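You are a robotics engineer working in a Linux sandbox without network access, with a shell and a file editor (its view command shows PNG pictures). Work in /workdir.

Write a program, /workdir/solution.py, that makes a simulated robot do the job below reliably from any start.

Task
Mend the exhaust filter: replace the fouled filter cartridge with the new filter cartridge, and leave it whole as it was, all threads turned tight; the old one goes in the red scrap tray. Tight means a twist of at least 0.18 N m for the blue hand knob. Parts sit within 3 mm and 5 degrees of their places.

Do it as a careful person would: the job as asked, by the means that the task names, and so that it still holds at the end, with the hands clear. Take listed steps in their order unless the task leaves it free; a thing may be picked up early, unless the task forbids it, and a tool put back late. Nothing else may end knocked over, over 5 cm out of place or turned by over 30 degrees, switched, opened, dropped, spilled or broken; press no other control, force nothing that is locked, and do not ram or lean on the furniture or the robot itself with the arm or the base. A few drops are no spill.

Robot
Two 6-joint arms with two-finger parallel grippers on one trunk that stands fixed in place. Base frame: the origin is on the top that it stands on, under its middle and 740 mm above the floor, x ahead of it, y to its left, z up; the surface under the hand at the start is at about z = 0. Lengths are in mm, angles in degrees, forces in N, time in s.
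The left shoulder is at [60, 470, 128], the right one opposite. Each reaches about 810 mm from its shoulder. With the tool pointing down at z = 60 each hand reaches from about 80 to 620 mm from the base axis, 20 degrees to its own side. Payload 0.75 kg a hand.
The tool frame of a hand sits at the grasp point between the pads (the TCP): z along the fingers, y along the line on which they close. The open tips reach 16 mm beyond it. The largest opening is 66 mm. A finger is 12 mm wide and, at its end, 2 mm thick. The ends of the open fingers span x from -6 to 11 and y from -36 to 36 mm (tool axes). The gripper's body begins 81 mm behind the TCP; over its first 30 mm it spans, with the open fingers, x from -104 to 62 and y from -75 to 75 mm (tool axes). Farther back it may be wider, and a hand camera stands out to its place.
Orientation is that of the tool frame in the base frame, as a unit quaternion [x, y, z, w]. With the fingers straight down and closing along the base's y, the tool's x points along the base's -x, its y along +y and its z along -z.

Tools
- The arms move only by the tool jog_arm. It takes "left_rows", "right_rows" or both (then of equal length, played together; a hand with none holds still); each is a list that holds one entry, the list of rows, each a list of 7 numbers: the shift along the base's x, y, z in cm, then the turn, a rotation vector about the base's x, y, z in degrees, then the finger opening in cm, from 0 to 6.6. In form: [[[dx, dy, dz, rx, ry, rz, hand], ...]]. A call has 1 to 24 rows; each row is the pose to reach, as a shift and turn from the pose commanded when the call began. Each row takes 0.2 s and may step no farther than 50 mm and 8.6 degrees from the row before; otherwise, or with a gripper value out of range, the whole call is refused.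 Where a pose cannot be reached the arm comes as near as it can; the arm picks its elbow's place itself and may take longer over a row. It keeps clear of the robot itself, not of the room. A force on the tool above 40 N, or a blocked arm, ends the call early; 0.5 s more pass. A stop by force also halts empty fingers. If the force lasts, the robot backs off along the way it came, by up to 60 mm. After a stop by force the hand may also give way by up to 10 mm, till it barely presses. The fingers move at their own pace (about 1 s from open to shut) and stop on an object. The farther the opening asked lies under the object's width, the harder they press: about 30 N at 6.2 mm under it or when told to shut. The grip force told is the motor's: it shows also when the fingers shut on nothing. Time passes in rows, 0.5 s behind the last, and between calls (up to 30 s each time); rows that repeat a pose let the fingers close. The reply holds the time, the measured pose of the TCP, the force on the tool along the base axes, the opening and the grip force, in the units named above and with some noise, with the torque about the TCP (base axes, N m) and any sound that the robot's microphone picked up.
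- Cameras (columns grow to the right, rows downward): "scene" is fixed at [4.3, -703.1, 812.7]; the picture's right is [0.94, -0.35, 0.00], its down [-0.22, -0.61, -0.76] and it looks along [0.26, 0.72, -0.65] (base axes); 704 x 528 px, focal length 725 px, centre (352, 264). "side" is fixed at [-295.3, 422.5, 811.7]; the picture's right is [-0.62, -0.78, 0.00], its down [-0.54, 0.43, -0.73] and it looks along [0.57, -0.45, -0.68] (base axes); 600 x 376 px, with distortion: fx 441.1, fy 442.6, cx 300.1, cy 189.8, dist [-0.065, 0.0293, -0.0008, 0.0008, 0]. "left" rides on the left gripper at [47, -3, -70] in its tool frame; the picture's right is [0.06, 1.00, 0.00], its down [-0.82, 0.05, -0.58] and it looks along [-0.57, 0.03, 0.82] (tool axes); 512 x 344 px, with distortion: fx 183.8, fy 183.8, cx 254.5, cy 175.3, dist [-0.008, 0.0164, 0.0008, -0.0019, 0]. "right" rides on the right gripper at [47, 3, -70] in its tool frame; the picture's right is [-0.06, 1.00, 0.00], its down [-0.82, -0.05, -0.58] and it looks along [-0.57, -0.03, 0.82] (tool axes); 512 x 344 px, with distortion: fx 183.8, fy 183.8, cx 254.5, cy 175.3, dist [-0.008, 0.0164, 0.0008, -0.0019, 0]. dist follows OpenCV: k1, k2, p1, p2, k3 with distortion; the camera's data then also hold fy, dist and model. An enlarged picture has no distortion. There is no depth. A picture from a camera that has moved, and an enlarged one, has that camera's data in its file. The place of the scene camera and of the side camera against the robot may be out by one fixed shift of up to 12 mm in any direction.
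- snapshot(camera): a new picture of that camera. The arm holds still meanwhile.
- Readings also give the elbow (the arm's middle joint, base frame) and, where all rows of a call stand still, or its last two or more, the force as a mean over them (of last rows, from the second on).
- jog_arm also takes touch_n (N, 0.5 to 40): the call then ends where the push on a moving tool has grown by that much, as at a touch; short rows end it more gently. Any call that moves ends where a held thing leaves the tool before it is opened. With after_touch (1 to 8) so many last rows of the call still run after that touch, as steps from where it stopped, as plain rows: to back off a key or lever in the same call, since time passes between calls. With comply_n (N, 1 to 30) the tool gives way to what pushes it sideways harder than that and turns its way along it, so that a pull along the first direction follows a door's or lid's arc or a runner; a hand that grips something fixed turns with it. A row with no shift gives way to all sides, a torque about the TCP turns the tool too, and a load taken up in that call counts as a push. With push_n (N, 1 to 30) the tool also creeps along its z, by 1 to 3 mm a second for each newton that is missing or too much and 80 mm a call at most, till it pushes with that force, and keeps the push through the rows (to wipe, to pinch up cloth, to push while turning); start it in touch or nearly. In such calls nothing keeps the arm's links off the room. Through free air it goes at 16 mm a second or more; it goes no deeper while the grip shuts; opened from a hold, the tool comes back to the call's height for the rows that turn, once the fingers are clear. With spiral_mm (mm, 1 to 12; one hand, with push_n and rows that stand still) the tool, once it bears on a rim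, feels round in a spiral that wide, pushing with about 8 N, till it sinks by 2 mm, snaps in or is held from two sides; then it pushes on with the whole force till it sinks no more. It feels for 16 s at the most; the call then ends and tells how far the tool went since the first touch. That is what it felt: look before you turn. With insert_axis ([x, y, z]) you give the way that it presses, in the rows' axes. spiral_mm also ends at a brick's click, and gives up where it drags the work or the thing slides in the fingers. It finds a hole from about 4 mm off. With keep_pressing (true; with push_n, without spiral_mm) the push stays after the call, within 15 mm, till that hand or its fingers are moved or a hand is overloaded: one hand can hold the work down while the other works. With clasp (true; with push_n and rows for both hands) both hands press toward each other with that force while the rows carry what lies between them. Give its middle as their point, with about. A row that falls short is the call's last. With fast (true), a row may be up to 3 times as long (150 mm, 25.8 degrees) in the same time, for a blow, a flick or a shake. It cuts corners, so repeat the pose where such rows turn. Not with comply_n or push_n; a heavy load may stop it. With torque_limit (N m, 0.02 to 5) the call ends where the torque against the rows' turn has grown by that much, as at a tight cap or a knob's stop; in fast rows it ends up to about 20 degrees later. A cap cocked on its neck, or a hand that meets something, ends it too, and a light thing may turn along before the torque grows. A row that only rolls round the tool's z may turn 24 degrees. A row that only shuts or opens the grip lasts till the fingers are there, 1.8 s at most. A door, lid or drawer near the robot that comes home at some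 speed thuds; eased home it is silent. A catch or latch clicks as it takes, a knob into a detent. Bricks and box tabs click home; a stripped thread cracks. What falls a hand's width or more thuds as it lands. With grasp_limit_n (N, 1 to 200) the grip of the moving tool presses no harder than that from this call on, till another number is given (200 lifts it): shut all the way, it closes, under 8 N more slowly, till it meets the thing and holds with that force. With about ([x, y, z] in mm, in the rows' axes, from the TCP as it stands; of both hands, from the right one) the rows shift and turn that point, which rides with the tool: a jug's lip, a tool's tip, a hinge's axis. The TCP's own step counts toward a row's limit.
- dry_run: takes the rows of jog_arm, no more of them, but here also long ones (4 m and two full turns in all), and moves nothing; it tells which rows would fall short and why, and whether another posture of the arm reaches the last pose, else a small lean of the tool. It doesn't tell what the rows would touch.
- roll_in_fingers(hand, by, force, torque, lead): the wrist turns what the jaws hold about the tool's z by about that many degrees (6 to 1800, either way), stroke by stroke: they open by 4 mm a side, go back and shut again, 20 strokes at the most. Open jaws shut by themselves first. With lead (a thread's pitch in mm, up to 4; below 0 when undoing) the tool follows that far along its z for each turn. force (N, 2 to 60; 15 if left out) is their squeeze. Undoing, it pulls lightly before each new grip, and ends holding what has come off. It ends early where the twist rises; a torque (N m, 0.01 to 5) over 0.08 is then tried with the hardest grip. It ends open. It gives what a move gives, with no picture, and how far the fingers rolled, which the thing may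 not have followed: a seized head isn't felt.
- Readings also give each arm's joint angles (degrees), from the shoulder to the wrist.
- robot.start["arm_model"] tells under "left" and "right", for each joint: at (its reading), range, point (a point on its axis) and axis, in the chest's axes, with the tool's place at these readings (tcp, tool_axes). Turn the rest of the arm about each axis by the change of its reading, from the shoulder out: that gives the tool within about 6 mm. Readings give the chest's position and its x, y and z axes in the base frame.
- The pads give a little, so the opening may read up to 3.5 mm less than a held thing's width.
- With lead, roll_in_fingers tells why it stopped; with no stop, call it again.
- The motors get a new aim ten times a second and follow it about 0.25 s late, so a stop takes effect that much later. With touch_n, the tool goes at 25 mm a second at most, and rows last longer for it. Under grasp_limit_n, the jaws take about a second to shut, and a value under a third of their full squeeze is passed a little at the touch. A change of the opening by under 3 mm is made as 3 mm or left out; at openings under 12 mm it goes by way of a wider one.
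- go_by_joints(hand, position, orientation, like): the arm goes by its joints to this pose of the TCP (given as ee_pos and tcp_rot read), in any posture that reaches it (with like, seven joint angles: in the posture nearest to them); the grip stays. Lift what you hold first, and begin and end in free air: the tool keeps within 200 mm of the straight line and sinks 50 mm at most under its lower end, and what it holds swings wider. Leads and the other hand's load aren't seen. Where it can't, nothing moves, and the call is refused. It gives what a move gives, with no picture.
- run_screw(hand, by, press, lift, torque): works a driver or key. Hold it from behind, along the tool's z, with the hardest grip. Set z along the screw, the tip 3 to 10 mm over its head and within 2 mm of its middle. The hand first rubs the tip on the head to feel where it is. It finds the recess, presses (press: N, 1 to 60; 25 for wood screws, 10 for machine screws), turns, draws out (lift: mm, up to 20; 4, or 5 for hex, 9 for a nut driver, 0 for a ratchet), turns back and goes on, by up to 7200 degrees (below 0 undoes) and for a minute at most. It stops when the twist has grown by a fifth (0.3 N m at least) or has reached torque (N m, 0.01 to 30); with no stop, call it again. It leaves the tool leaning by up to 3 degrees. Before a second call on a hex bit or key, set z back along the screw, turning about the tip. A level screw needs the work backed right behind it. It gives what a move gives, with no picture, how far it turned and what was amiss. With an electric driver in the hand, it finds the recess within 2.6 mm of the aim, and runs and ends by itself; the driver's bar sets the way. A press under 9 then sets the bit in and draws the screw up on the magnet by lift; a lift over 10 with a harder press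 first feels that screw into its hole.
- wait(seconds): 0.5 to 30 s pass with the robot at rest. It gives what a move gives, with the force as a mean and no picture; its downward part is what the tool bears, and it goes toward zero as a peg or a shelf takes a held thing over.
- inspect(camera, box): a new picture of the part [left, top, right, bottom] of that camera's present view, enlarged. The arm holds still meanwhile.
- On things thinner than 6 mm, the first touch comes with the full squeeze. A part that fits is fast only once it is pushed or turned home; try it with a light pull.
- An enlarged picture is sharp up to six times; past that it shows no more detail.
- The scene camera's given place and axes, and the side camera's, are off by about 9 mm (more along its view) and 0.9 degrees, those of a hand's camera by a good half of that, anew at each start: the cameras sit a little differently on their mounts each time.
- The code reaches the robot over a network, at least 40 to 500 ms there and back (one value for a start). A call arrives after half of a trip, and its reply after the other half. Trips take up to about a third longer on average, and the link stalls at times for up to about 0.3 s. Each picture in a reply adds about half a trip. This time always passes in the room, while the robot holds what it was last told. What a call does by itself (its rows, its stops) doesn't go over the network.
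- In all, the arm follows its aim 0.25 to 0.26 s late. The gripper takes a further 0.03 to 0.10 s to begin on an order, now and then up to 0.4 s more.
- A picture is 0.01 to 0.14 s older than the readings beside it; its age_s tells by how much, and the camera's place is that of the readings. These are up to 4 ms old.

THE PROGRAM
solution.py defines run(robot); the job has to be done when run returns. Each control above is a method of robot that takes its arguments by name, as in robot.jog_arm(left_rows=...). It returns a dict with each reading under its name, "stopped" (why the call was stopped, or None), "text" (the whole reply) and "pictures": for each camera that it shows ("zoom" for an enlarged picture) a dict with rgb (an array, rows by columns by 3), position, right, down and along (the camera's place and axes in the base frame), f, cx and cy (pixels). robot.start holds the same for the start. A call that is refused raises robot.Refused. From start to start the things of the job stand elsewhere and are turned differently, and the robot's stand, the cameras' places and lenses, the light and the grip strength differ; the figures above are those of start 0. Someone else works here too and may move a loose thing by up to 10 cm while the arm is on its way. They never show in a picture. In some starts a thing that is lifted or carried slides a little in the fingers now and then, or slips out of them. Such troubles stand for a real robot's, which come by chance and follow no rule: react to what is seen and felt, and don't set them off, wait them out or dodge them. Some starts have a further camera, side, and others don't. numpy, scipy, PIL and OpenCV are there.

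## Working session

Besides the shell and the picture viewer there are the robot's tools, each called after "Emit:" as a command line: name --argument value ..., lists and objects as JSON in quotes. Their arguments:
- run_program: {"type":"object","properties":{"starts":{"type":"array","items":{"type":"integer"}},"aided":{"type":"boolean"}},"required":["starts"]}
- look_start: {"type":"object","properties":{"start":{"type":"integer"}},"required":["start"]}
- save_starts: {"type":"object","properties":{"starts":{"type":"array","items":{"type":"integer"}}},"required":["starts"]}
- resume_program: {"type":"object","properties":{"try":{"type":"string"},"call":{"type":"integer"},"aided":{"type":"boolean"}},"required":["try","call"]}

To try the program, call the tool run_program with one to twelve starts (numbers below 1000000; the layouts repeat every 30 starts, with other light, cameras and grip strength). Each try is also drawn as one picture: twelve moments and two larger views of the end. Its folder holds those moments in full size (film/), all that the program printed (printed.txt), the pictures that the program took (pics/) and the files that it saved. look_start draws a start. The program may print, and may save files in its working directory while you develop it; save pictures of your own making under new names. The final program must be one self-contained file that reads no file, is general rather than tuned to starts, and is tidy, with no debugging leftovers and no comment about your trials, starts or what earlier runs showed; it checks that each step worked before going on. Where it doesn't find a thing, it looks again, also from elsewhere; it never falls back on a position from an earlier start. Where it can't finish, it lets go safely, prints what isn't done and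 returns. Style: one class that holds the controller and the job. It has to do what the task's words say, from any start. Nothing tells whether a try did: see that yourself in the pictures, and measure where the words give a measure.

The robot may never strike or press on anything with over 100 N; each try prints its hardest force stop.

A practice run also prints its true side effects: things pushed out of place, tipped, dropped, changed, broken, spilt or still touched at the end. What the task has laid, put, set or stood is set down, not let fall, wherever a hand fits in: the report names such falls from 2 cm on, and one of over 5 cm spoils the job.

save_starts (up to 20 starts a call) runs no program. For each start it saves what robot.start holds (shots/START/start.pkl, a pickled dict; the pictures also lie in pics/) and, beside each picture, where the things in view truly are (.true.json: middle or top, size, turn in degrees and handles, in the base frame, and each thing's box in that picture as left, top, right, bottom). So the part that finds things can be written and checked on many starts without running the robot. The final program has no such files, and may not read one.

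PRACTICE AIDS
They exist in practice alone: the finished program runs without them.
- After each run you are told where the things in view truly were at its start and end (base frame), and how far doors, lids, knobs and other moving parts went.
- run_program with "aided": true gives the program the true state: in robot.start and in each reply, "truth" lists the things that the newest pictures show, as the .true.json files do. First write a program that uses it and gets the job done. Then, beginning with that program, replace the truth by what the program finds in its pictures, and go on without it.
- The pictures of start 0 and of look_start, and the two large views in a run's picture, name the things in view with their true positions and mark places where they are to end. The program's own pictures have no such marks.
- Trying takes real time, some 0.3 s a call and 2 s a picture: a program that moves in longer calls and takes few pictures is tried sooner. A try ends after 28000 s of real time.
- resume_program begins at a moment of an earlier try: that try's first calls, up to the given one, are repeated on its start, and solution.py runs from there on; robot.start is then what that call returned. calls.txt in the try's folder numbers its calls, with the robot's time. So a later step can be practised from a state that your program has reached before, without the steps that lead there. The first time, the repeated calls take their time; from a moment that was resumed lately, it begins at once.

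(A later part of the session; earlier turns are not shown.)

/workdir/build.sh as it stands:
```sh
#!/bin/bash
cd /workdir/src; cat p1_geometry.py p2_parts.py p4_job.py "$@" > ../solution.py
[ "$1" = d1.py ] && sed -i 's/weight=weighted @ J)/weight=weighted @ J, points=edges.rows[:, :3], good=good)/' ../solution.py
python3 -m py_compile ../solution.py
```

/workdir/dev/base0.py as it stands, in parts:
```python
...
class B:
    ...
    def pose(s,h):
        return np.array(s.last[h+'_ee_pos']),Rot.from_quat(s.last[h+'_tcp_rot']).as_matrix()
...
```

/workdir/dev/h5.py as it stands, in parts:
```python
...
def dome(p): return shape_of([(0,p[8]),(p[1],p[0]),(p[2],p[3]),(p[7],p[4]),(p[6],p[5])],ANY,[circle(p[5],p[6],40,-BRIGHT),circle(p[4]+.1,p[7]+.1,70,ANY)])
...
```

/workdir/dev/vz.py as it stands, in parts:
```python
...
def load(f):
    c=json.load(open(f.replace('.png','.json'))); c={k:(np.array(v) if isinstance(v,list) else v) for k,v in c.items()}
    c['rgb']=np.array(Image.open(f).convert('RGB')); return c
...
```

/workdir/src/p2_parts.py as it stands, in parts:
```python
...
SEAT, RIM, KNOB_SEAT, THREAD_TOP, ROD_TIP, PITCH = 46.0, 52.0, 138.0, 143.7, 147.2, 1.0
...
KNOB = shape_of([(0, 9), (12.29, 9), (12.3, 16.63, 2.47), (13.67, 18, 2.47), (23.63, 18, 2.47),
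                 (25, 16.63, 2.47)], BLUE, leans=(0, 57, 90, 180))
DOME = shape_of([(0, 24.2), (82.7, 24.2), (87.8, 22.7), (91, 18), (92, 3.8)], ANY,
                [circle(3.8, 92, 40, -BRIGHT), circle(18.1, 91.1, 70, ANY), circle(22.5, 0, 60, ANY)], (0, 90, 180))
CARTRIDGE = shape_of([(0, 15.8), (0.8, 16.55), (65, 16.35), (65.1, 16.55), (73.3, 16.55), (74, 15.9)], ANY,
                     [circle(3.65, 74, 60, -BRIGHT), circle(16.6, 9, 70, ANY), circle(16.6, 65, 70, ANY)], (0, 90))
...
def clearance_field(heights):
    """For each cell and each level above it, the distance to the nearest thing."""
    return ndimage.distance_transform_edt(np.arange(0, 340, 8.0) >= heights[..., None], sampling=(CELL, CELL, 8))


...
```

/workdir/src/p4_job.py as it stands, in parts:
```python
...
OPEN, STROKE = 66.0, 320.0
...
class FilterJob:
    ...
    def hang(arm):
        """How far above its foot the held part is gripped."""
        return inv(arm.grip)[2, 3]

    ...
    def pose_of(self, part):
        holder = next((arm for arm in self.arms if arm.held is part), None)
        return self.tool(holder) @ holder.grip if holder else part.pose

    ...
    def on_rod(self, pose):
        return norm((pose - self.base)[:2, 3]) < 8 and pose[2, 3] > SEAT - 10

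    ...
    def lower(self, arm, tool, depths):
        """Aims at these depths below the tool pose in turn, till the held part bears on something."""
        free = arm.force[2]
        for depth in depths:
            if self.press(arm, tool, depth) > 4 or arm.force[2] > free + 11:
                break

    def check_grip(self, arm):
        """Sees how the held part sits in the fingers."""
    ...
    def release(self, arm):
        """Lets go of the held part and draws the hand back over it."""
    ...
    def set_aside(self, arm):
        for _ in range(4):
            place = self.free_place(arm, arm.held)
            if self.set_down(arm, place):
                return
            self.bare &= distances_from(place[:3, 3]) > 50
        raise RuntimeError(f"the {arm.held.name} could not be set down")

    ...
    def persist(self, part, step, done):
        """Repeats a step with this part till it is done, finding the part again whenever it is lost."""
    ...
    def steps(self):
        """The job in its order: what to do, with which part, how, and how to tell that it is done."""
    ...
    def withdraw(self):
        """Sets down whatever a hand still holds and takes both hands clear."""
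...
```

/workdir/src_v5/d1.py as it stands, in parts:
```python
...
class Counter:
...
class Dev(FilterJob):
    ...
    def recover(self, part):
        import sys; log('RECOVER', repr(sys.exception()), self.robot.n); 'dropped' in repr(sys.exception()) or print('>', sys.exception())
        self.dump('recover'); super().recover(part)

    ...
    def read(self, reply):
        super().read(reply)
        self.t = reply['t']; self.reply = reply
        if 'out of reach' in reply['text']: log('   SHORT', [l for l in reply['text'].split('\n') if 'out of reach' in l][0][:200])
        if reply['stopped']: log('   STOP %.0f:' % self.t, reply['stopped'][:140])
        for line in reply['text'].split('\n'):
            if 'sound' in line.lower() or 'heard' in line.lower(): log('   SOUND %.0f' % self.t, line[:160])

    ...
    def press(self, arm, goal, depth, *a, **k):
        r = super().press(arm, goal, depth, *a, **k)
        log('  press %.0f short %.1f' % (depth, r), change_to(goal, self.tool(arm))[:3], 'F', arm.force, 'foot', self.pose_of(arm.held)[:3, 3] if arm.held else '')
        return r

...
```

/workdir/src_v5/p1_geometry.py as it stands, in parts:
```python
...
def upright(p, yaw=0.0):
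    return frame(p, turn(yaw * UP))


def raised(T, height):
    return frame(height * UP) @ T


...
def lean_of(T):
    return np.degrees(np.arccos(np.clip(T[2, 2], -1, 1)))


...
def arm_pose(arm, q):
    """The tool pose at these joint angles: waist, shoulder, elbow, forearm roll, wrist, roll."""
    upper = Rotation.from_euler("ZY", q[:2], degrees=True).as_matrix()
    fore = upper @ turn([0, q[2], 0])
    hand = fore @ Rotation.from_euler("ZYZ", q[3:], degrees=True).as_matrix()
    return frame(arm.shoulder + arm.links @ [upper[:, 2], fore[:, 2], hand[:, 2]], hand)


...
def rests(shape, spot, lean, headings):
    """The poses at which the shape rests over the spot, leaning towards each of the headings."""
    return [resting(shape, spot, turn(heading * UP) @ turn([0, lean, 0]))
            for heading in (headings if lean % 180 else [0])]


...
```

```bash
cd /workdir; cat src/p2_parts.py; cat src/r5.py src/r6.py
```

```text
# ------------------------------------------------------------------ the things of the job

SEAT, RIM, KNOB_SEAT, THREAD_TOP, ROD_TIP, PITCH = 46.0, 52.0, 138.0, 143.7, 147.2, 1.0
TRAY_SIZE, TRAY_FLOOR, TRAY_RIM = np.array([150.0, 120.0]), 4.0, 35.0
LABEL_ARC, LABEL_HEIGHTS = 123, range(38, 55, 2)    # of the yellow label on the dome


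def plate_edges(x=33.33, y=61.5, z=4.7):
    """The top edges of the filter's foot plate, but for where the pipes cross them."""
    sides = [line((s * x, 2 - y, z), (s * x, y - 2, z), 60, (s, 0, 0), BRIGHT) for s in (-1, 1)]
    ends = [line((t * 17, s * y, z), (t * (x - 2), s * y, z), 10, (0, s, 0), BRIGHT)
            for s in (-1, 1) for t in (-1, 1)]
    return sides + ends


BASE = shape_of([(56, 3), (ROD_TIP - 0.7, 3), (ROD_TIP, 2.3)], ANY, [*plate_edges(), circle(21.5, SEAT, 60, -RED)])
CUP = shape_of([(5, 30), (SEAT - 1, 30)])
KNOB = shape_of([(0, 9), (12.29, 9), (12.3, 16.63, 2.47), (13.67, 18, 2.47), (23.63, 18, 2.47),
                 (25, 16.63, 2.47)], BLUE, leans=(0, 57, 90, 180))
DOME = shape_of([(0, 24.2), (82.7, 24.2), (87.8, 22.7), (91, 18), (92, 3.8)], ANY,
                [circle(3.8, 92, 40, -BRIGHT), circle(18.1, 91.1, 70, ANY), circle(22.5, 0, 60, ANY)], (0, 90, 180))
CARTRIDGE = shape_of([(0, 15.8), (0.8, 16.55), (65, 16.35), (65.1, 16.55), (73.3, 16.55), (74, 15.9)], ANY,
                     [circle(3.65, 74, 60, -BRIGHT), circle(16.6, 9, 70, ANY), circle(16.6, 65, 70, ANY)], (0, 90))


def finger_edges(side):
    """The outline of an open finger's end as the camera on its own hand sees it, in the tool frame."""
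    back, front, rear, inner = np.array([(15.1, 45.55, -13.9), (8.75, 33.35, 16.1), (-1, 32.95, 15.2),
                                         (-10.55, 35.25, -14.8)]) * (1, side, 1)
    pieces = ((front, back, (1, 0, 0)), (front, rear, (0, -side, 0)), (rear, inner, (0, -side, 0)))
    return [line(a + unit(b - a), b - unit(b - a), int(norm(b - a)), outward, -BRIGHT / 7) for a, b, outward in pieces]


FINGERS = shape_of([(-200, 0.1), (-199.9, 0.1)], ANY, [*finger_edges(-1), *finger_edges(1)])    # no body in view
FINGERS.middle = 10 * UP


def finger_corners(side, opening, margin=0):
    """Corners of the solid that holds one finger with its links, in the tool frame."""
    return [(x, side * (opening / 2 + y), z) for z, back, front, thick in ((17, -7, 11, 4), (-60, -22, 22, 65))
            for x in (back - margin / 2, front + margin / 2) for y in (-margin, thick + margin)]


def hand_points(opening):
    """Points on the fingers, the camera and the body of a gripper, in the tool frame; the tips come first."""
    fingers = [(x * (8 + 0.18 * d) + 2, y * (opening / 2 + 3 + 0.45 * d), 16 - d)
               for d in range(0, 90, 12) for x in (-1, 1) for y in (-1, 1)]
    camera = [(x, y, -66) for x in (35, 72) for y in (-25, 0, 25)]
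    body = list(product(np.linspace(-104, 75, 15), np.linspace(-75, 75, 13), (-81, -111)))
    return np.array(fingers + camera + body)


# ------------------------------------------------------------------ maps of the table

CELL, SLOPE = 4.0, 2.2    # the size of a cell, and how steeply unknown things are taken to rise
TABLE = np.stack(np.meshgrid(np.arange(-140, 680, CELL), np.arange(-600, 600, CELL), 0.0, indexing="ij"), -1)[:, :, 0]


def distances_from(point):
    return norm(TABLE[..., :2] - point[:2], axis=-1)


def top_view(view, mask, height=0.0, others=()):
    """A mask of the picture laid out over the table's cells, as it would lie at this height."""
    points = TABLE + height * UP
    pixels = project(view, points).astype(np.float32)
    cells = cv2.remap(mask.astype(np.uint8), pixels, None, cv2.INTER_NEAREST) > 0
    cells[cells] = visible(view, points[cells], others)
    return cells


def tray_in(views):
    """The pose of the red patch that is most like the scrap tray in size, and how unlike it is."""
    best = Record(pose=None, unlike=1.0)
    for view in views:
        red = top_view(view, tint(cv2.GaussianBlur(view.rgb, (0, 0), 1), RED) > 0.8, 25)
        labels, count = ndimage.label(ndimage.binary_closing(red, iterations=4))
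        for label in range(1, count + 1):
            centre, sides, yaw = cv2.minAreaRect(TABLE[labels == label][:, :2].astype(np.float32))
            unlike = norm(np.sort(sides)[::-1] / TRAY_SIZE - 1)
            if unlike < best.unlike:
                best = Record(pose=upright([*centre, 0], yaw + 90 * (sides[0] < sides[1])), unlike=unlike)
    return best


def beyond(pose, size, points):
    """How far the points lie outside the rectangle of this size round the pose; negative inside."""
    return np.max(np.abs(put(inv(pose), points)[..., :2]) - np.divide(size, 2), axis=-1)


def is_brown(view, pose):
    """Whether the cartridge at this pose has the colour of a fouled one."""
    points = put(pose, np.vstack([circle(10, z, 12, ANY)[:, :3] for z in (55, 65, 74)]))
    return np.median(tint(sample(view, project(view, points)), BROWN)) > 0.38


def label_bearing(view, pose):
    """The direction in which the label of the dome at this pose faces; None unless an end of the label shows."""
    rings = np.array([circle(DOME.body[0, 1], z, 720, ANY)[:, :3] for z in LABEL_HEIGHTS])
    eye = put(inv(pose), view.pose[:3, 3])
    seen = (unit(rings[0, :, :2]) @ unit(eye[:2]) > 0.45) & visible(view, put(pose, rings)).all(0)
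    if seen.sum() < 60:
        return None
    yellow = np.median(tint(sample(view, project(view, put(pose, rings))), YELLOW), axis=0)
    low, high = np.percentile(yellow[seen], (5, 95))
    merit = ndimage.uniform_filter1d(seen * (yellow - (low + high) / 2), 2 * LABEL_ARC + 1, mode="wrap")
    return yaw_of(pose) + merit.argmax() / 2 if high - low > 0.45 else None


def wrong_end(view, pose):
    """Whether the cartridge at this pose shows the wide bore of its foot at its top, or no such bore at its foot."""
    eye = put(inv(pose), view.pose[:3, 3])
    z = CARTRIDGE.length * (eye[2] > CARTRIDGE.middle[2])
    rings = put(pose, np.array([circle(radius, z, 24, ANY)[:, :3] for radius in (5.2, 6.2, 10, 12.5)]))
    if unit(eye - z * UP)[2] * (1 if z else -1) < 0.35 or not visible(view, rings).all():
        return False
    inner, outer = np.percentile(sample(view, project(view, rings)).mean(-1).reshape(2, -1), 30, axis=1)
    return (inner < 0.7 * outer) == (z > 0)


def right_way_round(view, shape, seen, spread, others):
    """The fit, turned end for end if the picture speaks for that."""
    flipped = fit(view, shape, seen.pose @ frame(shape.length * UP, turn([180, 0, 0])), spread, others)
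    wrong = wrong_end(view, seen.pose) if shape is CARTRIDGE else flipped.support > seen.support + 0.05
    return flipped if wrong else seen


def guesses(views, shape, lean, spot, reach, others):
    """Places within reach of the spot over which the shape may be resting at this lean, likeliest first."""
    step = 14 if lean else 9
    tiles = TABLE[::step, ::step][distances_from(spot)[::step, ::step] < reach]
    found = []
    for view in views:
        poses = [pose for tile in tiles[visible(view, tiles + 25 * UP)]
                 for pose in rests(shape, tile, lean, range(0, 180, 12))]
        found += search(view, shape, poses, 0.6 * step * CELL, others)[:30] if poses else []
    places = []
    for guess in sorted(found, key=lambda guess: -guess.score):
        place = put(guess.pose, shape.middle) * (1, 1, 0)
        if all(norm(place - other) > 25 for other in places):
            places.append(place)
    return places


def bare_pixels(view):
    """The pixels that show plain table, and those that show the black of the robot."""
    logs = np.log(cv2.GaussianBlur(view.rgb, (0, 0), 1.3) + 12)
    light = logs.mean(-1, keepdims=True)
    layers = np.dstack([light, 3 * (logs - light)])
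    slope = norm(np.dstack([cv2.Sobel(layers, cv2.CV_32F, *d) / 8 for d in ((1, 0), (0, 1))]), axis=-1)
    clear = view.clear > 0
    smooth = clear & (slope < max(0.016, 2.8 * np.percentile(slope[clear], 30)))
    usual = np.median(layers[smooth], axis=0)
    black = ndimage.binary_opening(layers[..., 0] < usual[0] - 0.75, iterations=3)
    labels, _ = ndimage.label(ndimage.binary_opening(smooth & ~black, iterations=2, border_value=1))
    wide = np.bincount(labels.ravel()) > 0.035 * clear.sum()
    grey = norm(layers[..., 1:] - usual[1:], axis=-1) < 0.3
    return (labels > 0) & wide[labels] & grey, ndimage.binary_dilation(black, iterations=4)


def clutter_heights(taken):
    """Heights to allow for over the cells that something unknown covers; wide things may be tall."""
    wide = ndimage.distance_transform_edt(taken) * CELL > 14
    whole = ndimage.distance_transform_edt(~wide) * CELL < 14 + 30
    depth = ndimage.distance_transform_edt(whole) * CELL - 30
    return np.where(depth > 0, np.minimum(SLOPE * depth + 20, 275), 0)


def clearance_field(heights):
    """For each cell and each level above it, the distance to the nearest thing."""
    return ndimage.distance_transform_edt(np.arange(0, 340, 8.0) >= heights[..., None], sampling=(CELL, CELL, 8))


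def clearance(field, points):
    index = (points - TABLE[0, 0]) / (CELL, CELL, 8)
    return ndimage.map_coordinates(field, index.T, order=1, mode="nearest").min()


def restore(robot, path):
    j = Dev(Counter(robot, int(path.split('_')[-1][:-4])))
    keep = j.robot
    j.__dict__.update(pickle.load(open('/workdir/runs/' + path, 'rb')))
    j.robot = keep
    j.clutter_field = clearance_field(np.maximum(j.clutter, 1))
    for p in j.parts: p.shape = {'knob': KNOB, 'dome': DOME}.get(p.name, CARTRIDGE)
    return j


def run(robot):
    j = restore(robot, '031_start86/state_screw_247.pkl')
    arm = j.arms[1]
    follow = j.follow
    def logged(arm, path, free=True):
        r = follow(arm, path, free)
        goal = arm_joints(arm, path[-1]) - arm.offsets
        print('n%2d' % len(path), 'q-goal', (arm.q - goal).round(2), 'lead', (arm_joints(arm, arm.command) - arm.q).round(2), 'sag', arm.sag.round(2))
        return r
    j.follow = logged
    j.line_up(arm)
    print(j.reply['text'][:300])


def run(robot):
    j = Dev(Counter(robot)); j.wake()
    def spin(arm):
        for a in (-arm.q[5] - 160, 80, 80, 80, 80, -160, -160, 160):
            j.roll(arm, a); print('   lead', (arm_joints(arm, arm.command) - arm.q).round(2), 'q', arm.q.round(2))
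    for arm in j.arms:
        print(arm.name, 'unsynced', arm.q); spin(arm)
        p = j.tool(arm)[:3, 3] * (1, 1, 0) + (0, 20 * arm.side, 305)
        r = robot.go_by_joints(hand=arm.name, position=p.tolist(), orientation=[0, 1, 0, 0], like=j.reply[arm.name + '_joint angles'])
        print(r['text'][:100].split('\n')[0], r['t'], r['stopped']); j.read(r)
        arm.command = pointing(p)
        print('synced', change_to(arm.command, j.tool(arm)), (arm_joints(arm, arm.command) - arm.q).round(2))
        for i in range(2):
            j.jog(arm, [arm.command] * 3); print('still', change_to(arm.command, j.tool(arm)))
        spin(arm)
```

```bash
cd /workdir; cat > src/r10.py <<'EOF'


def restore(robot, path, n):
    j = Dev(Counter(robot, n))
    keep = j.robot
    j.__dict__.update(pickle.load(open('/workdir/runs/' + path, 'rb')))
    j.robot = keep
    j.clutter_field = clearance_field(np.maximum(j.clutter, 1))
    for p in j.parts: p.shape = {'knob': KNOB, 'dome': DOME}.get(p.name, CARTRIDGE)
    return j


def go_on(j, first):
    todo = j.steps()[first:]
    try:
        while todo:
            j.persist(*todo[0][1:])
            del todo[0]
        print('done')
    except (RuntimeError, j.robot.Refused) as trouble:
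        print('Stopped', trouble, [s[0] for s in todo])
    j.withdraw()


def run(robot):
    j = restore(robot, '044_start136/state_scrap_135.pkl', 159)
    for arm in j.arms:
        arm.held, arm.opening = None, OPEN
    j.read(j.robot.wait(seconds=0.5))
    for arm in j.arms:
        arm.command = arm_pose(arm, arm.q + arm.sag)
    j.old.pose = upright([304, 220, 4])
    j.new.pose = rests(CARTRIDGE, np.array([395.4, -241.6, 0]), 90, [75])[0]
    go_on(j, 3)
EOF
./build.sh d1.py r10.py
```

```text
(no output)
```

Emit:
resume_program --try "044_start136" --call 159

```text
start 136: the program ran to its end; ended at 968 s after 344 calls; force stops 0; side effects: none; picture: runs/047_start136/film.png
truly, at the start (base frame, mm): new filter cartridge middle [341.0, -216.0, 37.0], turned -114.0 degrees; steel filter dome middle [285.0, -70.0, 92.0], turned -90.0 degrees; blue hand knob middle [285.0, -70.0, 150.0], turned -90.0 degrees; scrap top [305.0, 215.0, 4.0], turned -90.0 degrees; red scrap tray middle [305.0, 215.0, 18.0], turned -90.0 degrees; filter leaflet middle [530.0, -148.0, 133.0], turned -105.0 degrees
truly, at the end (base frame, mm): steel filter dome middle [286.0, -70.0, 92.0], turned -91.0 degrees; blue hand knob middle [285.0, -70.0, 150.0], turned -20.0 degrees; fouled filter cartridge middle [308.0, 218.0, 41.0], turned -46.0 degrees; scrap top [305.0, 215.0, 4.0], turned -90.0 degrees; red scrap tray middle [305.0, 215.0, 18.0], turned -90.0 degrees
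> the new cartridge had to be pushed
> the dome is not where it was
> the dome has slipped
> the dome is not where it was
done
```

View /workdir/runs/047_start136/film.png

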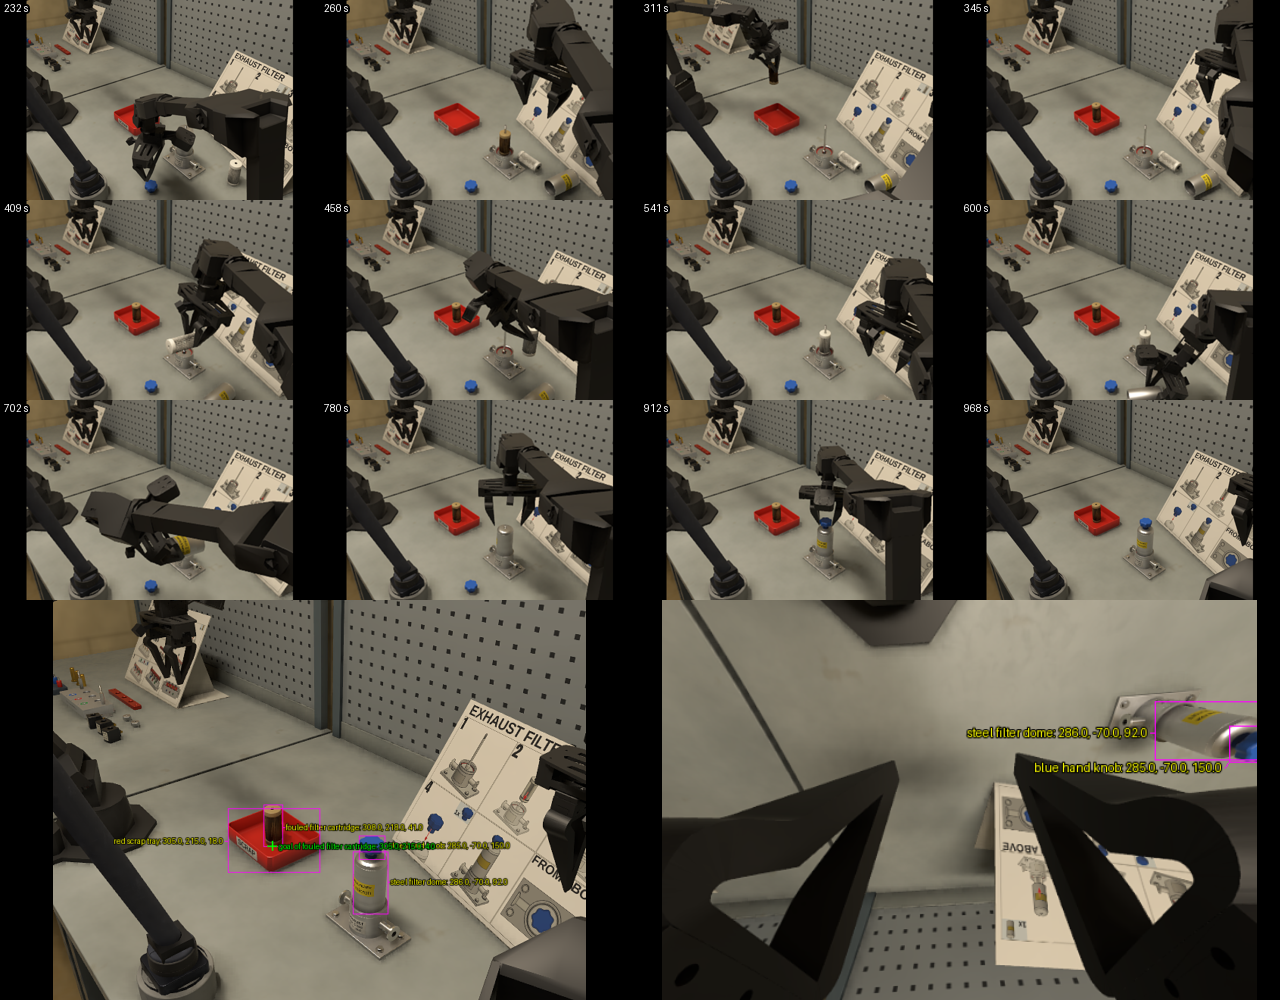

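```bash
cd /workdir; grep -v "^  turn\|^  lead" runs/047_start136/log.txt | cut -c1-170 | head -220
```

```text
PICK  call 160 t 347 new cartridge
SHOVE  call 160 t 347 new cartridge
  settle False 4 [ 0.9  1.   0.4 -0.2 -0.2] z 94
RECOVER LookupError('the new cartridge had to be pushed') 170
LOCATE new cartridge 170
  v33 CARTRIDGE sup 0.18 sh 1.00 d [-0.9 -3.5 -0.8] at [ 331.4 -151.6   -0.8] lean 0.3
  v33 CARTRIDGE sup 0.85 sh 1.00 d [10.2 27.1  2.6] at [ 342.6 -157.9   19.2] lean 90.1
  v33 CARTRIDGE sup 0.85 sh 1.00 d [12.  30.1 -4.6] at [342.8 -81.1  15.7] lean 95.7
  located [ 342.3  -120.89   19.16] lean 90 heading 90 low 2.5 cpu 5.2
PICK  call 174 t 377 new cartridge
  plan new cartridge right 12 [ 342.3  -120.89   19.16] lean 90 tilt -6 yaw 180 sway -13 cpu 0.9
  v34 CARTRIDGE sup 0.74 sh 1.00 d [ 1.2  0.5 -0.3] at [ 343.7 -157.4   18.9] lean 90.1
  settle False 4 [ 0.1  1.   0.9 -0.1  0.5] z 62
  v35 CARTRIDGE sup 0.77 sh 1.00 d [-0.1 -0.3 -0.4] at [ 343.5 -157.7   18.6] lean 90.3
  settle True 1 [ 0.4 -0.5  1.4 -0.2 -0. ] z 26
  width 30.4
  v36 CARTRIDGE sup 0.78 sh 0.79 d [ 1.2  0.5 -0.3] at [ 344.9 -152.4  214.7] lean 90.3
SET_ASIDE  call 187 t 404 right
  set_down [ 199.98 -199.54   16.59] lean 90 tool tilt 6
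  v37 CARTRIDGE sup 0.78 sh 0.80 d [ 0.3 -0.4 -1. ] at [ 199.3 -203.9   67.6] lean 90.4
  settle True 1 [-0.9  0.3 -1.  -0.3  0.1] z 71
  press -10 short 1.1 [-2.77 -1.47  8.89] F [0.  0.6 2.8] foot [ 197.2  -200.99   25.47]
  press 2 short 1.9 [-3.   -2.09 -0.08] F [-2.7 -3.  17.3] foot [ 196.97 -201.65   16.49]
  v38 CARTRIDGE sup 0.76 sh 1.00 d [-1.5 -0.6  1.5] at [ 195.4 -202.3   18.1] lean 90.0
PICK  call 197 t 422 new cartridge
  plan new cartridge right 55 [ 159.41 -193.66   18.12] lean 90 tilt 48 yaw 180 sway 0 cpu 4.9
  v39 CARTRIDGE sup 0.91 sh 0.59 d [ 0.5 -1.1 -1.9] at [ 195.9 -203.5   17.1] lean 91.3
  settle False 4 [-1.   1.6 -0.2 -0.1  0.3] z 61
  v40 CARTRIDGE sup 0.79 sh 1.00 d [-1.8  0.5  1.4] at [ 194.1 -203.    18. ] lean 90.6
  settle True 2 [ 0.8 -0.9 -0.6  0.1 -0.1] z 21
  width 29.9
  v41 CARTRIDGE sup 0.93 sh 1.00 d [ 0.1  1.2 -1.4] at [ 192.4 -197.5  217.7] lean 89.7
SET_ASIDE  call 212 t 450 right
  set_down [ 236. -208.    0.] lean 0 tool tilt 42
  v42 CARTRIDGE sup 0.93 sh 1.00 d [-0.7  0.9 -0.1] at [ 233.4 -208.2   47.2] lean 1.6
  settle True 1 [ 0.8 -0.8 -1.  -0.2  0. ] z 102
  press -10 short 3.9 [-0.07 -0.7   6.09] F [1.  1.3 2.3] foot [ 235.71 -208.88    6.09]
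  press 2 short 3.2 [-0.11 -0.8   1.24] F [-2.   0.8 16.2] foot [ 236.2  -209.12    1.28]
  v43 CARTRIDGE sup 0.96 sh 1.00 d [-1.1 -0.2  1.7] at [ 235.2 -209.2    1.7] lean 0.2
PICK  call 223 t 470 new cartridge
  plan new cartridge right 60 [ 235.23 -209.16   38.68] lean 0 tilt 0 yaw 0 sway 0 cpu 0.4
  v44 CARTRIDGE sup 0.86 sh 1.00 d [ 2.  -0.2  0.2] at [ 238.4 -209.3    1.9] lean 1.8
  settle False 4 [ 2.1  1.6  2.1 -0.5 -0.6] z 102
  v45 CARTRIDGE sup 0.84 sh 1.00 d [-1.6 -0.1  0.2] at [ 237.4 -209.6    2.1] lean 1.1
  settle True 3 [ 0.9  0.5  1.1  0.  -0.5] z 62
  width 30.2
  v46 CARTRIDGE sup 0.81 sh 1.00 d [-0.2  1.3  0.1] at [ 242.2 -205.9  163.6] lean 1.5
THREAD  call 238 t 496 right
  v47 BASE sup 0.97 sh 0.82 d [0.2 0.1 0.3] at [285.5 -67.5   0.3] lean 0.1
  v48 CARTRIDGE sup 0.77 sh 1.00 d [-1.1  0.5 -0.3] at [ 285.4 -110.2  154.5] lean 1.5
  v49 CARTRIDGE sup 0.83 sh 1.00 d [-0.  -0.3 -0.1] at [286.1 -68.6 156.1] lean 0.6
  settle True 2 [-0.3 -0.6 -0.2  0.2 -0.1] z 217
  v50 CARTRIDGE sup 0.79 sh 1.00 d [-0.7 -0.6  0.2] at [283.6 -68.2  89.1] lean 0.3
  settle True 2 [ 0.1 -0.5 -0.9 -0.1 -0.1] z 149
  press -16 short 2.5 [ 0.41 -0.44 18.47] F [2.1 2.8 1.9] foot [286.29 -67.5   64.71]
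  press 5 short 5.9 [ 0.34 -0.27  0.93] F [ 1.8  1.7 13.2] foot [286.33 -67.33  47.16]
  v51 CARTRIDGE sup 0.77 sh 0.84 d [-0.1  0.2  0.2] at [286.2 -67.1  47.4] lean 0.8
  v52 CARTRIDGE sup 0.89 sh 0.86 d [ 0.1 -0.  -0.1] at [287.1 -67.4  47.2] lean 1.1
PICK  call 257 t 518 dome
  plan dome right 32.0 [ 291.29 -326.64   23.5 ] lean 90 tilt -36 yaw 0 sway -19 cpu 1.4
  v53 DOME sup 0.11 sh 0.70 d [-1.5 -4.5 -3.6] at [ 275.9 -375.    19.5] lean 89.5
RECOVER LookupError('the dome is not where it was') 261
LOCATE dome 261
  v55 DOME sup 0.34 sh 1.00 d [-3.9  3.1  0.9] at [ 271.3 -300.4    0.9] lean 1.0
  v55 DOME sup 0.82 sh 1.00 d [-22.3  12.6   1.1] at [ 207.6 -292.7   25.2] lean 89.9
  v55 DOME sup 0.86 sh 1.00 d [-25.5  12.6   0.1] at [ 296.  -288.2   19.4] lean 84.0
  v55 DOME sup 0.26 sh 1.00 d [-4.   6.6 -0.6] at [ 271.8 -296.7   91.4] lean 179.8
  located [ 253.55 -290.68   25.35] lean 90 heading 3 low 1.0 cpu 4.0
PICK  call 265 t 533 dome
  plan dome right 32.0 [ 253.55 -290.68   25.35] lean 90 tilt 0 yaw 0 sway 0 cpu 1.7
  v56 DOME sup 0.63 sh 1.00 d [1.2 0.6 0.7] at [ 208.8 -292.4   24.9] lean 88.6
  settle True 3 [ 0.6  1.   1.2 -0.  -0.2] z 76
  v57 DOME sup 0.64 sh 1.00 d [ 0.4 -0.  -0.4] at [ 209.2 -292.5   24.1] lean 88.1
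  settle True 1 [-0.6 -0.5 -0.1 -0.  -0.1] z 25
  width 44.5
  v58 DOME sup 0.72 sh 1.00 d [ 0.4 -0.3 -0.1] at [ 212.  -289.6  225.7] lean 89.5
SET_ASIDE  call 277 t 558 right
  set_down [ 146.   -155.92   24.2 ] lean 90 tool tilt 1
  v59 DOME sup 0.71 sh 1.00 d [-0.6 -0.  -0.1] at [ 143.7 -157.    70.6] lean 89.8
  settle True 1 [-1.1 -1.1 -3.5  0.6  0.1] z 68
  press -10 short 2.3 [ 1.05 -1.04  7.7 ] F [0.  0.5 0.1] foot [ 147.03 -156.99   31.64]
  press 2 short 2.1 [ 0.81 -1.57  0.15] F [-1.8 -6.4 22.5] foot [ 146.77 -157.54   24.23]
  v60 DOME sup 0.80 sh 1.00 d [1.2 1.9 0.5] at [ 148.  -155.6   24.3] lean 89.6
PICK  call 287 t 575 dome
  plan dome right 60 [ 187.81 -178.74   24.66] lean 90 tilt 30 yaw 180 sway 0 cpu 5.7
  v61 DOME sup 0.85 sh 0.72 d [0.4 0.7 0.6] at [ 148.4 -155.    25.1] lean 89.8
  settle False 4 [1.5 2.4 2.5 0.5 0.2] z 76
  v62 DOME sup 0.88 sh 1.00 d [ 0.1 -0.1  0. ] at [ 148.6 -155.1   25.2] lean 89.8
  settle False 4 [2.3 3.3 2.3 0.6 0.1] z 25
  width 46.7
  v63 DOME sup 0.82 sh 1.00 d [ 2.1  3.  -0.3] at [ 150.  -149.4  221.2] lean 90.9
SET_ASIDE  call 305 t 611 right
  set_down [ 192. -156.    0.] lean 0 tool tilt 60
   STOP 616: stopped in row 21 (right hand): the held thing left the tool; the commanded pose is now the measured one
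   SOUND 616 heard: thud
RECOVER LookupError('the dome has slipped') 306
LOCATE dome 307
  v65 DOME sup 0.34 sh 1.00 d [-1.6 -2.9 -0.8] at [ 165.6 -211.1   -0.8] lean 0.5
  v65 DOME sup 0.51 sh 1.00 d [ -9.4 -27.5  -1.5] at [ 137.5 -276.8   25.8] lean 93.9
  v65 DOME sup 0.79 sh 1.00 d [-14.5 -33.9  -1.6] at [ 174.5 -201.6   21.5] lean 88.7
  v65 DOME sup 0.32 sh 1.00 d [-8.4 -1.6  0.3] at [ 158.2 -210.    92.3] lean 179.4
  v66 DOME sup 0.33 sh 1.00 d [ 2.2  2.9 -0.3] at [ 145.1 -243.2   -0.3] lean 0.3
  v66 DOME sup 0.59 sh 1.00 d [11.   5.7 -3.5] at [ 131.1 -280.3   25.9] lean 96.5
  v66 DOME sup 0.84 sh 1.00 d [10.   4.7 -1.7] at [ 174.9 -201.3   21.4] lean 88.7
  v66 DOME sup 0.23 sh 1.00 d [-0.9  7.  -1.2] at [ 142.3 -239.2   90.8] lean 179.6
  located [ 152.77 -241.59   22.48] lean 89 heading -119 low -2.8 cpu 7.4
PICK  call 312 t 627 dome
  plan dome right 32.0 [ 152.77 -241.59   22.48] lean 89 tilt 0 yaw 180 sway 0 cpu 2.4
  v67 DOME sup 0.74 sh 1.00 d [1.1 1.6 3. ] at [ 175.8 -199.6   25.2] lean 89.7
  settle True 3 [ 1.4 -0.   0.3  0.4 -0.1] z 77
  v68 DOME sup 0.74 sh 1.00 d [ 0.   0.3 -0.1] at [ 175.9 -199.3   25.3] lean 89.9
  settle True 1 [-0.   1.3  1.   0.  -0.2] z 25
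  width 44.5
  v69 DOME sup 0.96 sh 0.69 d [-0.7  0.2 -0. ] at [ 175.6 -196.2  227.6] lean 90.9
SET_ASIDE  call 324 t 657 right
  set_down [ 190.   -208.05   24.2 ] lean 90 tool tilt 1
  v70 DOME sup 0.90 sh 0.69 d [-0.9 -0.  -0.1] at [ 188.2 -208.    72.5] lean 90.4
  settle True 1 [-2.2 -0.3 -2.2  0.4 -0.2] z 68
  press -10 short 1.6 [-0.41 -1.58  8.37] F [0.  0.9 0.6] foot [ 189.63 -209.51   32.31]
  press 2 short 2.3 [-0.17 -1.38  0.32] F [-1.5 -2.7 12.8] foot [ 189.86 -209.31   24.27]
  v71 DOME sup 0.73 sh 1.00 d [-1.  -2.1  0.9] at [ 188.8 -211.1   25.5] lean 90.5
PICK  call 334 t 674 dome
  plan dome right 60 [ 144.3  -199.47   25.14] lean 90 tilt 48 yaw 180 sway 0 cpu 4.7
  v72 DOME sup 0.88 sh 0.31 d [-1.  -0.5 -0.8] at [ 187.8 -211.8   24.3] lean 89.9
  settle True 1 [-0.  -1.4 -0.5 -0.1  0.2] z 75
  v73 DOME sup 0.74 sh 0.64 d [-0.2  0.1  0.3] at [ 187.6 -211.8   24.8] lean 90.2
  settle False 4 [-0.5  2.3  1.2 -0.4  0.2] z 25
  width 46.7
  v74 DOME sup 0.84 sh 1.00 d [ 0.5  1.2 -0.4] at [ 186.4 -208.4  224.1] lean 90.5
SET_ASIDE  call 348 t 702 right
  set_down [ 236. -208.    0.] lean 0 tool tilt 43
  v75 DOME sup 0.83 sh 1.00 d [-0.4  0.7 -0. ] at [ 236.3 -207.9   47.1] lean 0.7
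  settle True 1 [ 0.6  0.1 -0.8 -0.1  0.1] z 107
  press -10 short 2.0 [-0.02 -2.3   8.  ] F [0.9 1.3 0. ] foot [ 235.69 -211.04    8.02]
  press 2 short 3.2 [-0.15 -3.38  1.2 ] F [-2.7 -0.8 12.8] foot [ 236.42 -212.21    1.24]
  v76 DOME sup 0.92 sh 1.00 d [-1.8  1.1  1.1] at [ 234.5 -211.1    1.1] lean 0.2
PICK  call 359 t 721 dome
  plan dome right 64 [ 234.48 -211.13   47.08] lean 0 tilt 0 yaw -15 sway 0 cpu 0.6
  v77 DOME sup 0.04 sh 1.00 d [-7.1  6.9  3.9] at [ 227.3 -204.     5. ] lean 0.3
RECOVER LookupError('the dome is not where it was') 364
LOCATE dome 364
  v79 DOME sup 0.94 sh 1.00 d [ 2.2 -0.7  1. ] at [ 213.1 -134.9    1. ] lean 0.4
  located [ 212.81 -134.98   46.98] lean 0 heading -172 low 0.8 cpu 1.0
PICK  call 368 t 736 dome
  plan dome right 64 [ 212.81 -134.98   46.98] lean 0 tilt 16 yaw 30 sway 0 cpu 0.6
  v80 DOME sup 0.79 sh 1.00 d [1.7 0.5 0.4] at [ 215.3 -134.4    1.4] lean 1.0
  settle False 4 [ 0.9  0.7  0.7  0.1 -0.1] z 119
  v81 DOME sup 0.70 sh 1.00 d [-1.2 -0.1 -0.1] at [ 214.9 -134.4    1.3] lean 1.0
  settle True 1 [ 0.7  0.2  2.4 -0.2 -0.3] z 65
  width 47.5
  v82 DOME sup 0.91 sh 1.00 d [-1.1  0.4  0.2] at [ 213.3 -131.2  160.5] lean 0.3
THREAD  call 380 t 754 right
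  v83 BASE sup 0.87 sh 0.48 d [0.3 0.1 2.4] at [285.8 -67.7   2.4] lean 0.2
  v84 DOME sup 0.90 sh 1.00 d [-0.  -0.  -0.1] at [ 308.9 -103.2  153.4] lean 0.5
  v85 DOME sup 0.89 sh 1.00 d [-0.2  0.1 -0.2] at [287.  -69.3 161.1] lean 0.2
  settle True 1 [ 0.9  0.1  1.1 -0.   0.1] z 222
  v86 DOME sup 0.92 sh 1.00 d [-0.1 -0.   0.2] at [283.  -69.5  68.9] lean 0.1
  settle True 3 [-0.5  0.3 -0.  -0.1 -0.1] z 136
  press 0 short 1.4 [0.47 0.23 1.41] F [-1.2  0.3  0.3] foot [286.22 -67.32  49.81]
  press 5 short 4.3 [ 1.24  1.07 -0.67] F [-0.8  0.5  5.6] foot [287.28 -66.12  47.72]
  v87 DOME sup 0.90 sh 0.87 d [ 0.1 -0.2  0. ] at [287.2 -66.4  47.7] lean 0.4
  v88 DOME sup 0.84 sh 0.93 d [-1.1 -0.3 -0.1] at [285.7 -66.5  47.6] lean 0.1
  v89 DOME sup 0.80 sh 1.00 d [ 0.3  0.3 -0.2] at [286.1 -66.2  47.4] lean 0.1
  v90 DOME sup 0.79 sh 1.00 d [-0.1 -1.5 -1.6] at [286.  -68.3  46. ] lean 0.5
  v91 DOME sup 0.83 sh 0.93 d [-0.3  0.1 -0.4] at [285.5 -65.9  47.2] lean 0.7
  settle True 1 [ 0.2 -0.7  1.7 -0.   0.2] z 165
  v92 DOME sup 0.86 sh 0.94 d [ 0.1 -0.2  0.3] at [285.7 -65.6  47.5] lean 0.7
  settle True 3 [ 0.   0.6  0.9  0.2 -0.2] z 112
  width 47.1
  v93 DOME sup 0.75 sh 0.90 d [ 0.5 -0.5 -0.1] at [285.3 -69.6  47.4] lean 1.3
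  v94 DOME sup 0.81 sh 1.00 d [ 1.3  2.7 -0.1] at [286.6 -66.9  47.4] lean 0.1
PICK  call 421 t 806 knob
  plan knob right 23 [142.65 -87.13  11.97] lean 0 tilt 0 yaw -60 sway 0 cpu 0.6
  v95 KNOB sup 0.93 sh 1.00 d [0.  0.2 0.1] at [142.7 -87.   -0.4] lean 0.4
  settle False 4 [ 1.1  2.7  1.8 -0.5  0.2] z 51
  v96 KNOB sup 0.98 sh 1.00 d [-0.2 -0.  -0. ] at [142.6 -87.   -0.5] lean 0.3
  settle False 4 [ 0.6  3.4  2.7 -0.4  0.4] z 23
  width 34.3
  v97 KNOB sup 0.94 sh 1.00 d [1.  0.9 0.5] at [143.2 -85.8 182.9] lean 0.6
SCREW  call 436 t 831 right
  v98 BASE sup 0.99 sh 0.36 d [0.5 0.5 3.3] at [286.1 -67.9   3.3] lean 0.5
  v99 KNOB sup 1.00 sh 1.00 d [-0.1 -0.1 -0.3] at [254.7 -32.8 155.3] lean 1.5
  v100 KNOB sup 1.00 sh 1.00 d [-0.6  0.5  0.5] at [285.9 -66.4 163.4] lean 0.7
  settle True 2 [-0.7  0.4 -0.9  0.2  0.2] z 183
  settle True 2 [-0.5  0.4 -0.7  0.2 -0.1] z 181
  press 5 short 2.3 [ 1.05 -1.09 -2.7 ] F [ 0.8  0.9 10.5] foot [286.57 -68.06 144.26]
  press -8 short 7.9 [-0.01  0.08  0.15] F [ -0.5  -2.6 -26.1] foot [286.06 -68.66 141.19]
  settle True 1 [ 0.1 -0.   0.2 -0.3 -0.3] z 166
  width 34.1
  settle True 1 [-0.1 -0.4 -1.2 -0.4  0. ] z 165
  width 33.5
  settle True 1 [-1.1 -0.3 -0.   0.4 -0. ] z 164
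  width 34.5
  settle True 1 [-0.1 -0.8 -0.2  0.2 -0. ] z 163
  width 34.5
TIGHTEN  call 472 t 904 right
  settle True 2 [ 0.7 -0.3  0.9  0.2 -0.1] z 162
  width 34.5
  settle True 4 [-0.6  0.9  1.5  0.1 -0. ] z 161
  width 34.2
   STOP 956: stopped in row 8 (right hand): the torque grew by the amount asked; the commanded pose is now the measured one
  v101 KNOB sup 0.82 sh 1.00 d [-0.9  0.8 -0.3] at [285.1 -68.1 137.5] lean 0.9
```

```bash
cd /workdir; cat > src/r11.py <<'EOF'


def restore(robot, path, n):
    j = Dev(Counter(robot, n))
    keep = j.robot
    j.__dict__.update(pickle.load(open('/workdir/runs/' + path, 'rb')))
    j.robot = keep
    j.clutter_field = clearance_field(np.maximum(j.clutter, 1))
    for p in j.parts: p.shape = {'knob': KNOB, 'dome': DOME}.get(p.name, CARTRIDGE)
    return j


def run(robot):
    j = restore(robot, '044_start136/state_set_aside_114.pkl', 114)
    arm = j.arms[1]
    tool = raised(j.tool(arm), 109.3 - j.tool(arm)[2, 3])
    tool[:2, 3] = 285.4, -67.6
    arm.grip = inv(tool) @ j.dome.pose

    def rest_of_lift():
        part = arm.held
        j.check_grip(arm)
        print('hang', j.hang(arm), j.pose_of(part)[:3, 3])
        if j.on_rod(j.pose_of(part)) and j.pose_of(part)[2, 3] < ROD_TIP + 1:
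            j.press(arm, tool, -65, pace=7)
            j.lower(arm, tool, range(-60, 6, 5))
            j.release(arm)
            raise LookupError(f"the {part.name} has slid in the fingers")
        j.set_aside(arm)
    try:
        rest_of_lift()
    except LookupError:
        j.recover(j.dome)
    print('dome', j.dome.pose[:3, 3], lean_of(j.dome.pose))
    if j.on_rod(j.dome.pose):
        j.persist(*j.steps()[1][1:])
    print('dome', j.dome.pose[:3, 3], lean_of(j.dome.pose))
    j.withdraw()
EOF
./build.sh d1.py r11.py
```

```text
(no output)
```

Emit:
resume_program --try "044_start136" --call 114

```text
start 136: the program ran to its end; ended at 268 s after 13 calls; force stops 0; side effects: none; picture: runs/048_start136/film.png
truly, at the start (base frame, mm): new filter cartridge middle [341.0, -216.0, 37.0], turned -114.0 degrees; steel filter dome middle [285.0, -70.0, 92.0], turned -90.0 degrees; blue hand knob middle [285.0, -70.0, 150.0], turned -90.0 degrees; scrap top [305.0, 215.0, 4.0], turned -90.0 degrees; red scrap tray middle [305.0, 215.0, 18.0], turned -90.0 degrees; filter leaflet middle [530.0, -148.0, 133.0], turned -105.0 degrees
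truly, at the end (base frame, mm): new filter cartridge middle [341.0, -216.0, 37.0], turned -114.0 degrees; steel filter dome middle [233.0, -212.0, 46.0], turned -90.0 degrees; blue hand knob middle [142.0, -90.0, 13.0], turned 69.0 degrees; fouled filter cartridge middle [285.0, -70.0, 83.0], turned -90.0 degrees; scrap top [305.0, 215.0, 4.0], turned -90.0 degrees; red scrap tray middle [305.0, 215.0, 18.0], turned -90.0 degrees; filter leaflet middle [530.0, -148.0, 133.0], turned -105.0 degrees
hang 61.70814036138255 [285.8  -67.75 159.83]
dome [ 236.23 -209.61    1.89] 0.0
dome [ 236.23 -209.61    1.89] 0.0
```

```bash
cd /workdir; cat runs/048_start136/log.txt; ls runs/048_start136 runs/048_start136/pics runs/044_start136/pics | head -80; tail -20 runs/048_start136/calls.txt
```

```text
  v24 DOME sup 0.81 sh 1.00 d [-0.2 -0.2  0.6] at [285.8 -67.8 159.8] lean 0.4
SET_ASIDE  call 115 t 248 right
  set_down [ 236. -208.    0.] lean 0 tool tilt 1
  v25 DOME sup 0.83 sh 1.00 d [-0.3  0.   0.2] at [ 235.1 -209.9   48.1] lean 0.0
  settle True 1 [-0.6  0.3 -0.3 -0.1  0.2] z 107
  press -10 short 1.8 [-0.61 -1.48  8.22] F [0.5 1.6 0.9] foot [ 235.24 -209.4     8.22]
  press 2 short 3.7 [-0.12 -1.19  1.69] F [-3.9 -4.2 18.7] foot [ 235.95 -208.97    1.7 ]
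  v26 DOME sup 0.83 sh 1.00 d [-0.4 -0.6  1.9] at [ 236.2 -209.6    1.9] lean 1.0
runs/048_start136:
calls.txt
film
film.png
log.txt
m024.pkl
m025.pkl
m026.pkl
o024.jpg
o025.jpg
o026.jpg
pics
printed.txt
solution.py
state_set_aside_115.pkl

runs/048_start136/pics:
144_zoom.json
144_zoom.png
145_zoom.json
145_zoom.png
148_zoom.json
148_zoom.png
156_zoom.json
156_zoom.png
108 239.1 s inspect
109 241.1 s jog_arm
110 241.1 s inspect
111 243.2 s jog_arm
112 244.6 s jog_arm
113 248.4 s jog_arm
114 248.4 s inspect
115 248.9 s inspect
116 251.7 s jog_arm
117 254.1 s jog_arm
118 254.1 s inspect
119 255.0 s jog_arm
120 257.2 s jog_arm
121 259.0 s jog_arm
122 259.9 s jog_arm
123 261.1 s jog_arm
124 263.5 s jog_arm
125 263.5 s inspect
126 265.5 s jog_arm
127 268.3 s jog_armls: cannot access 'runs/044_start136/pics': No such file or directory
```

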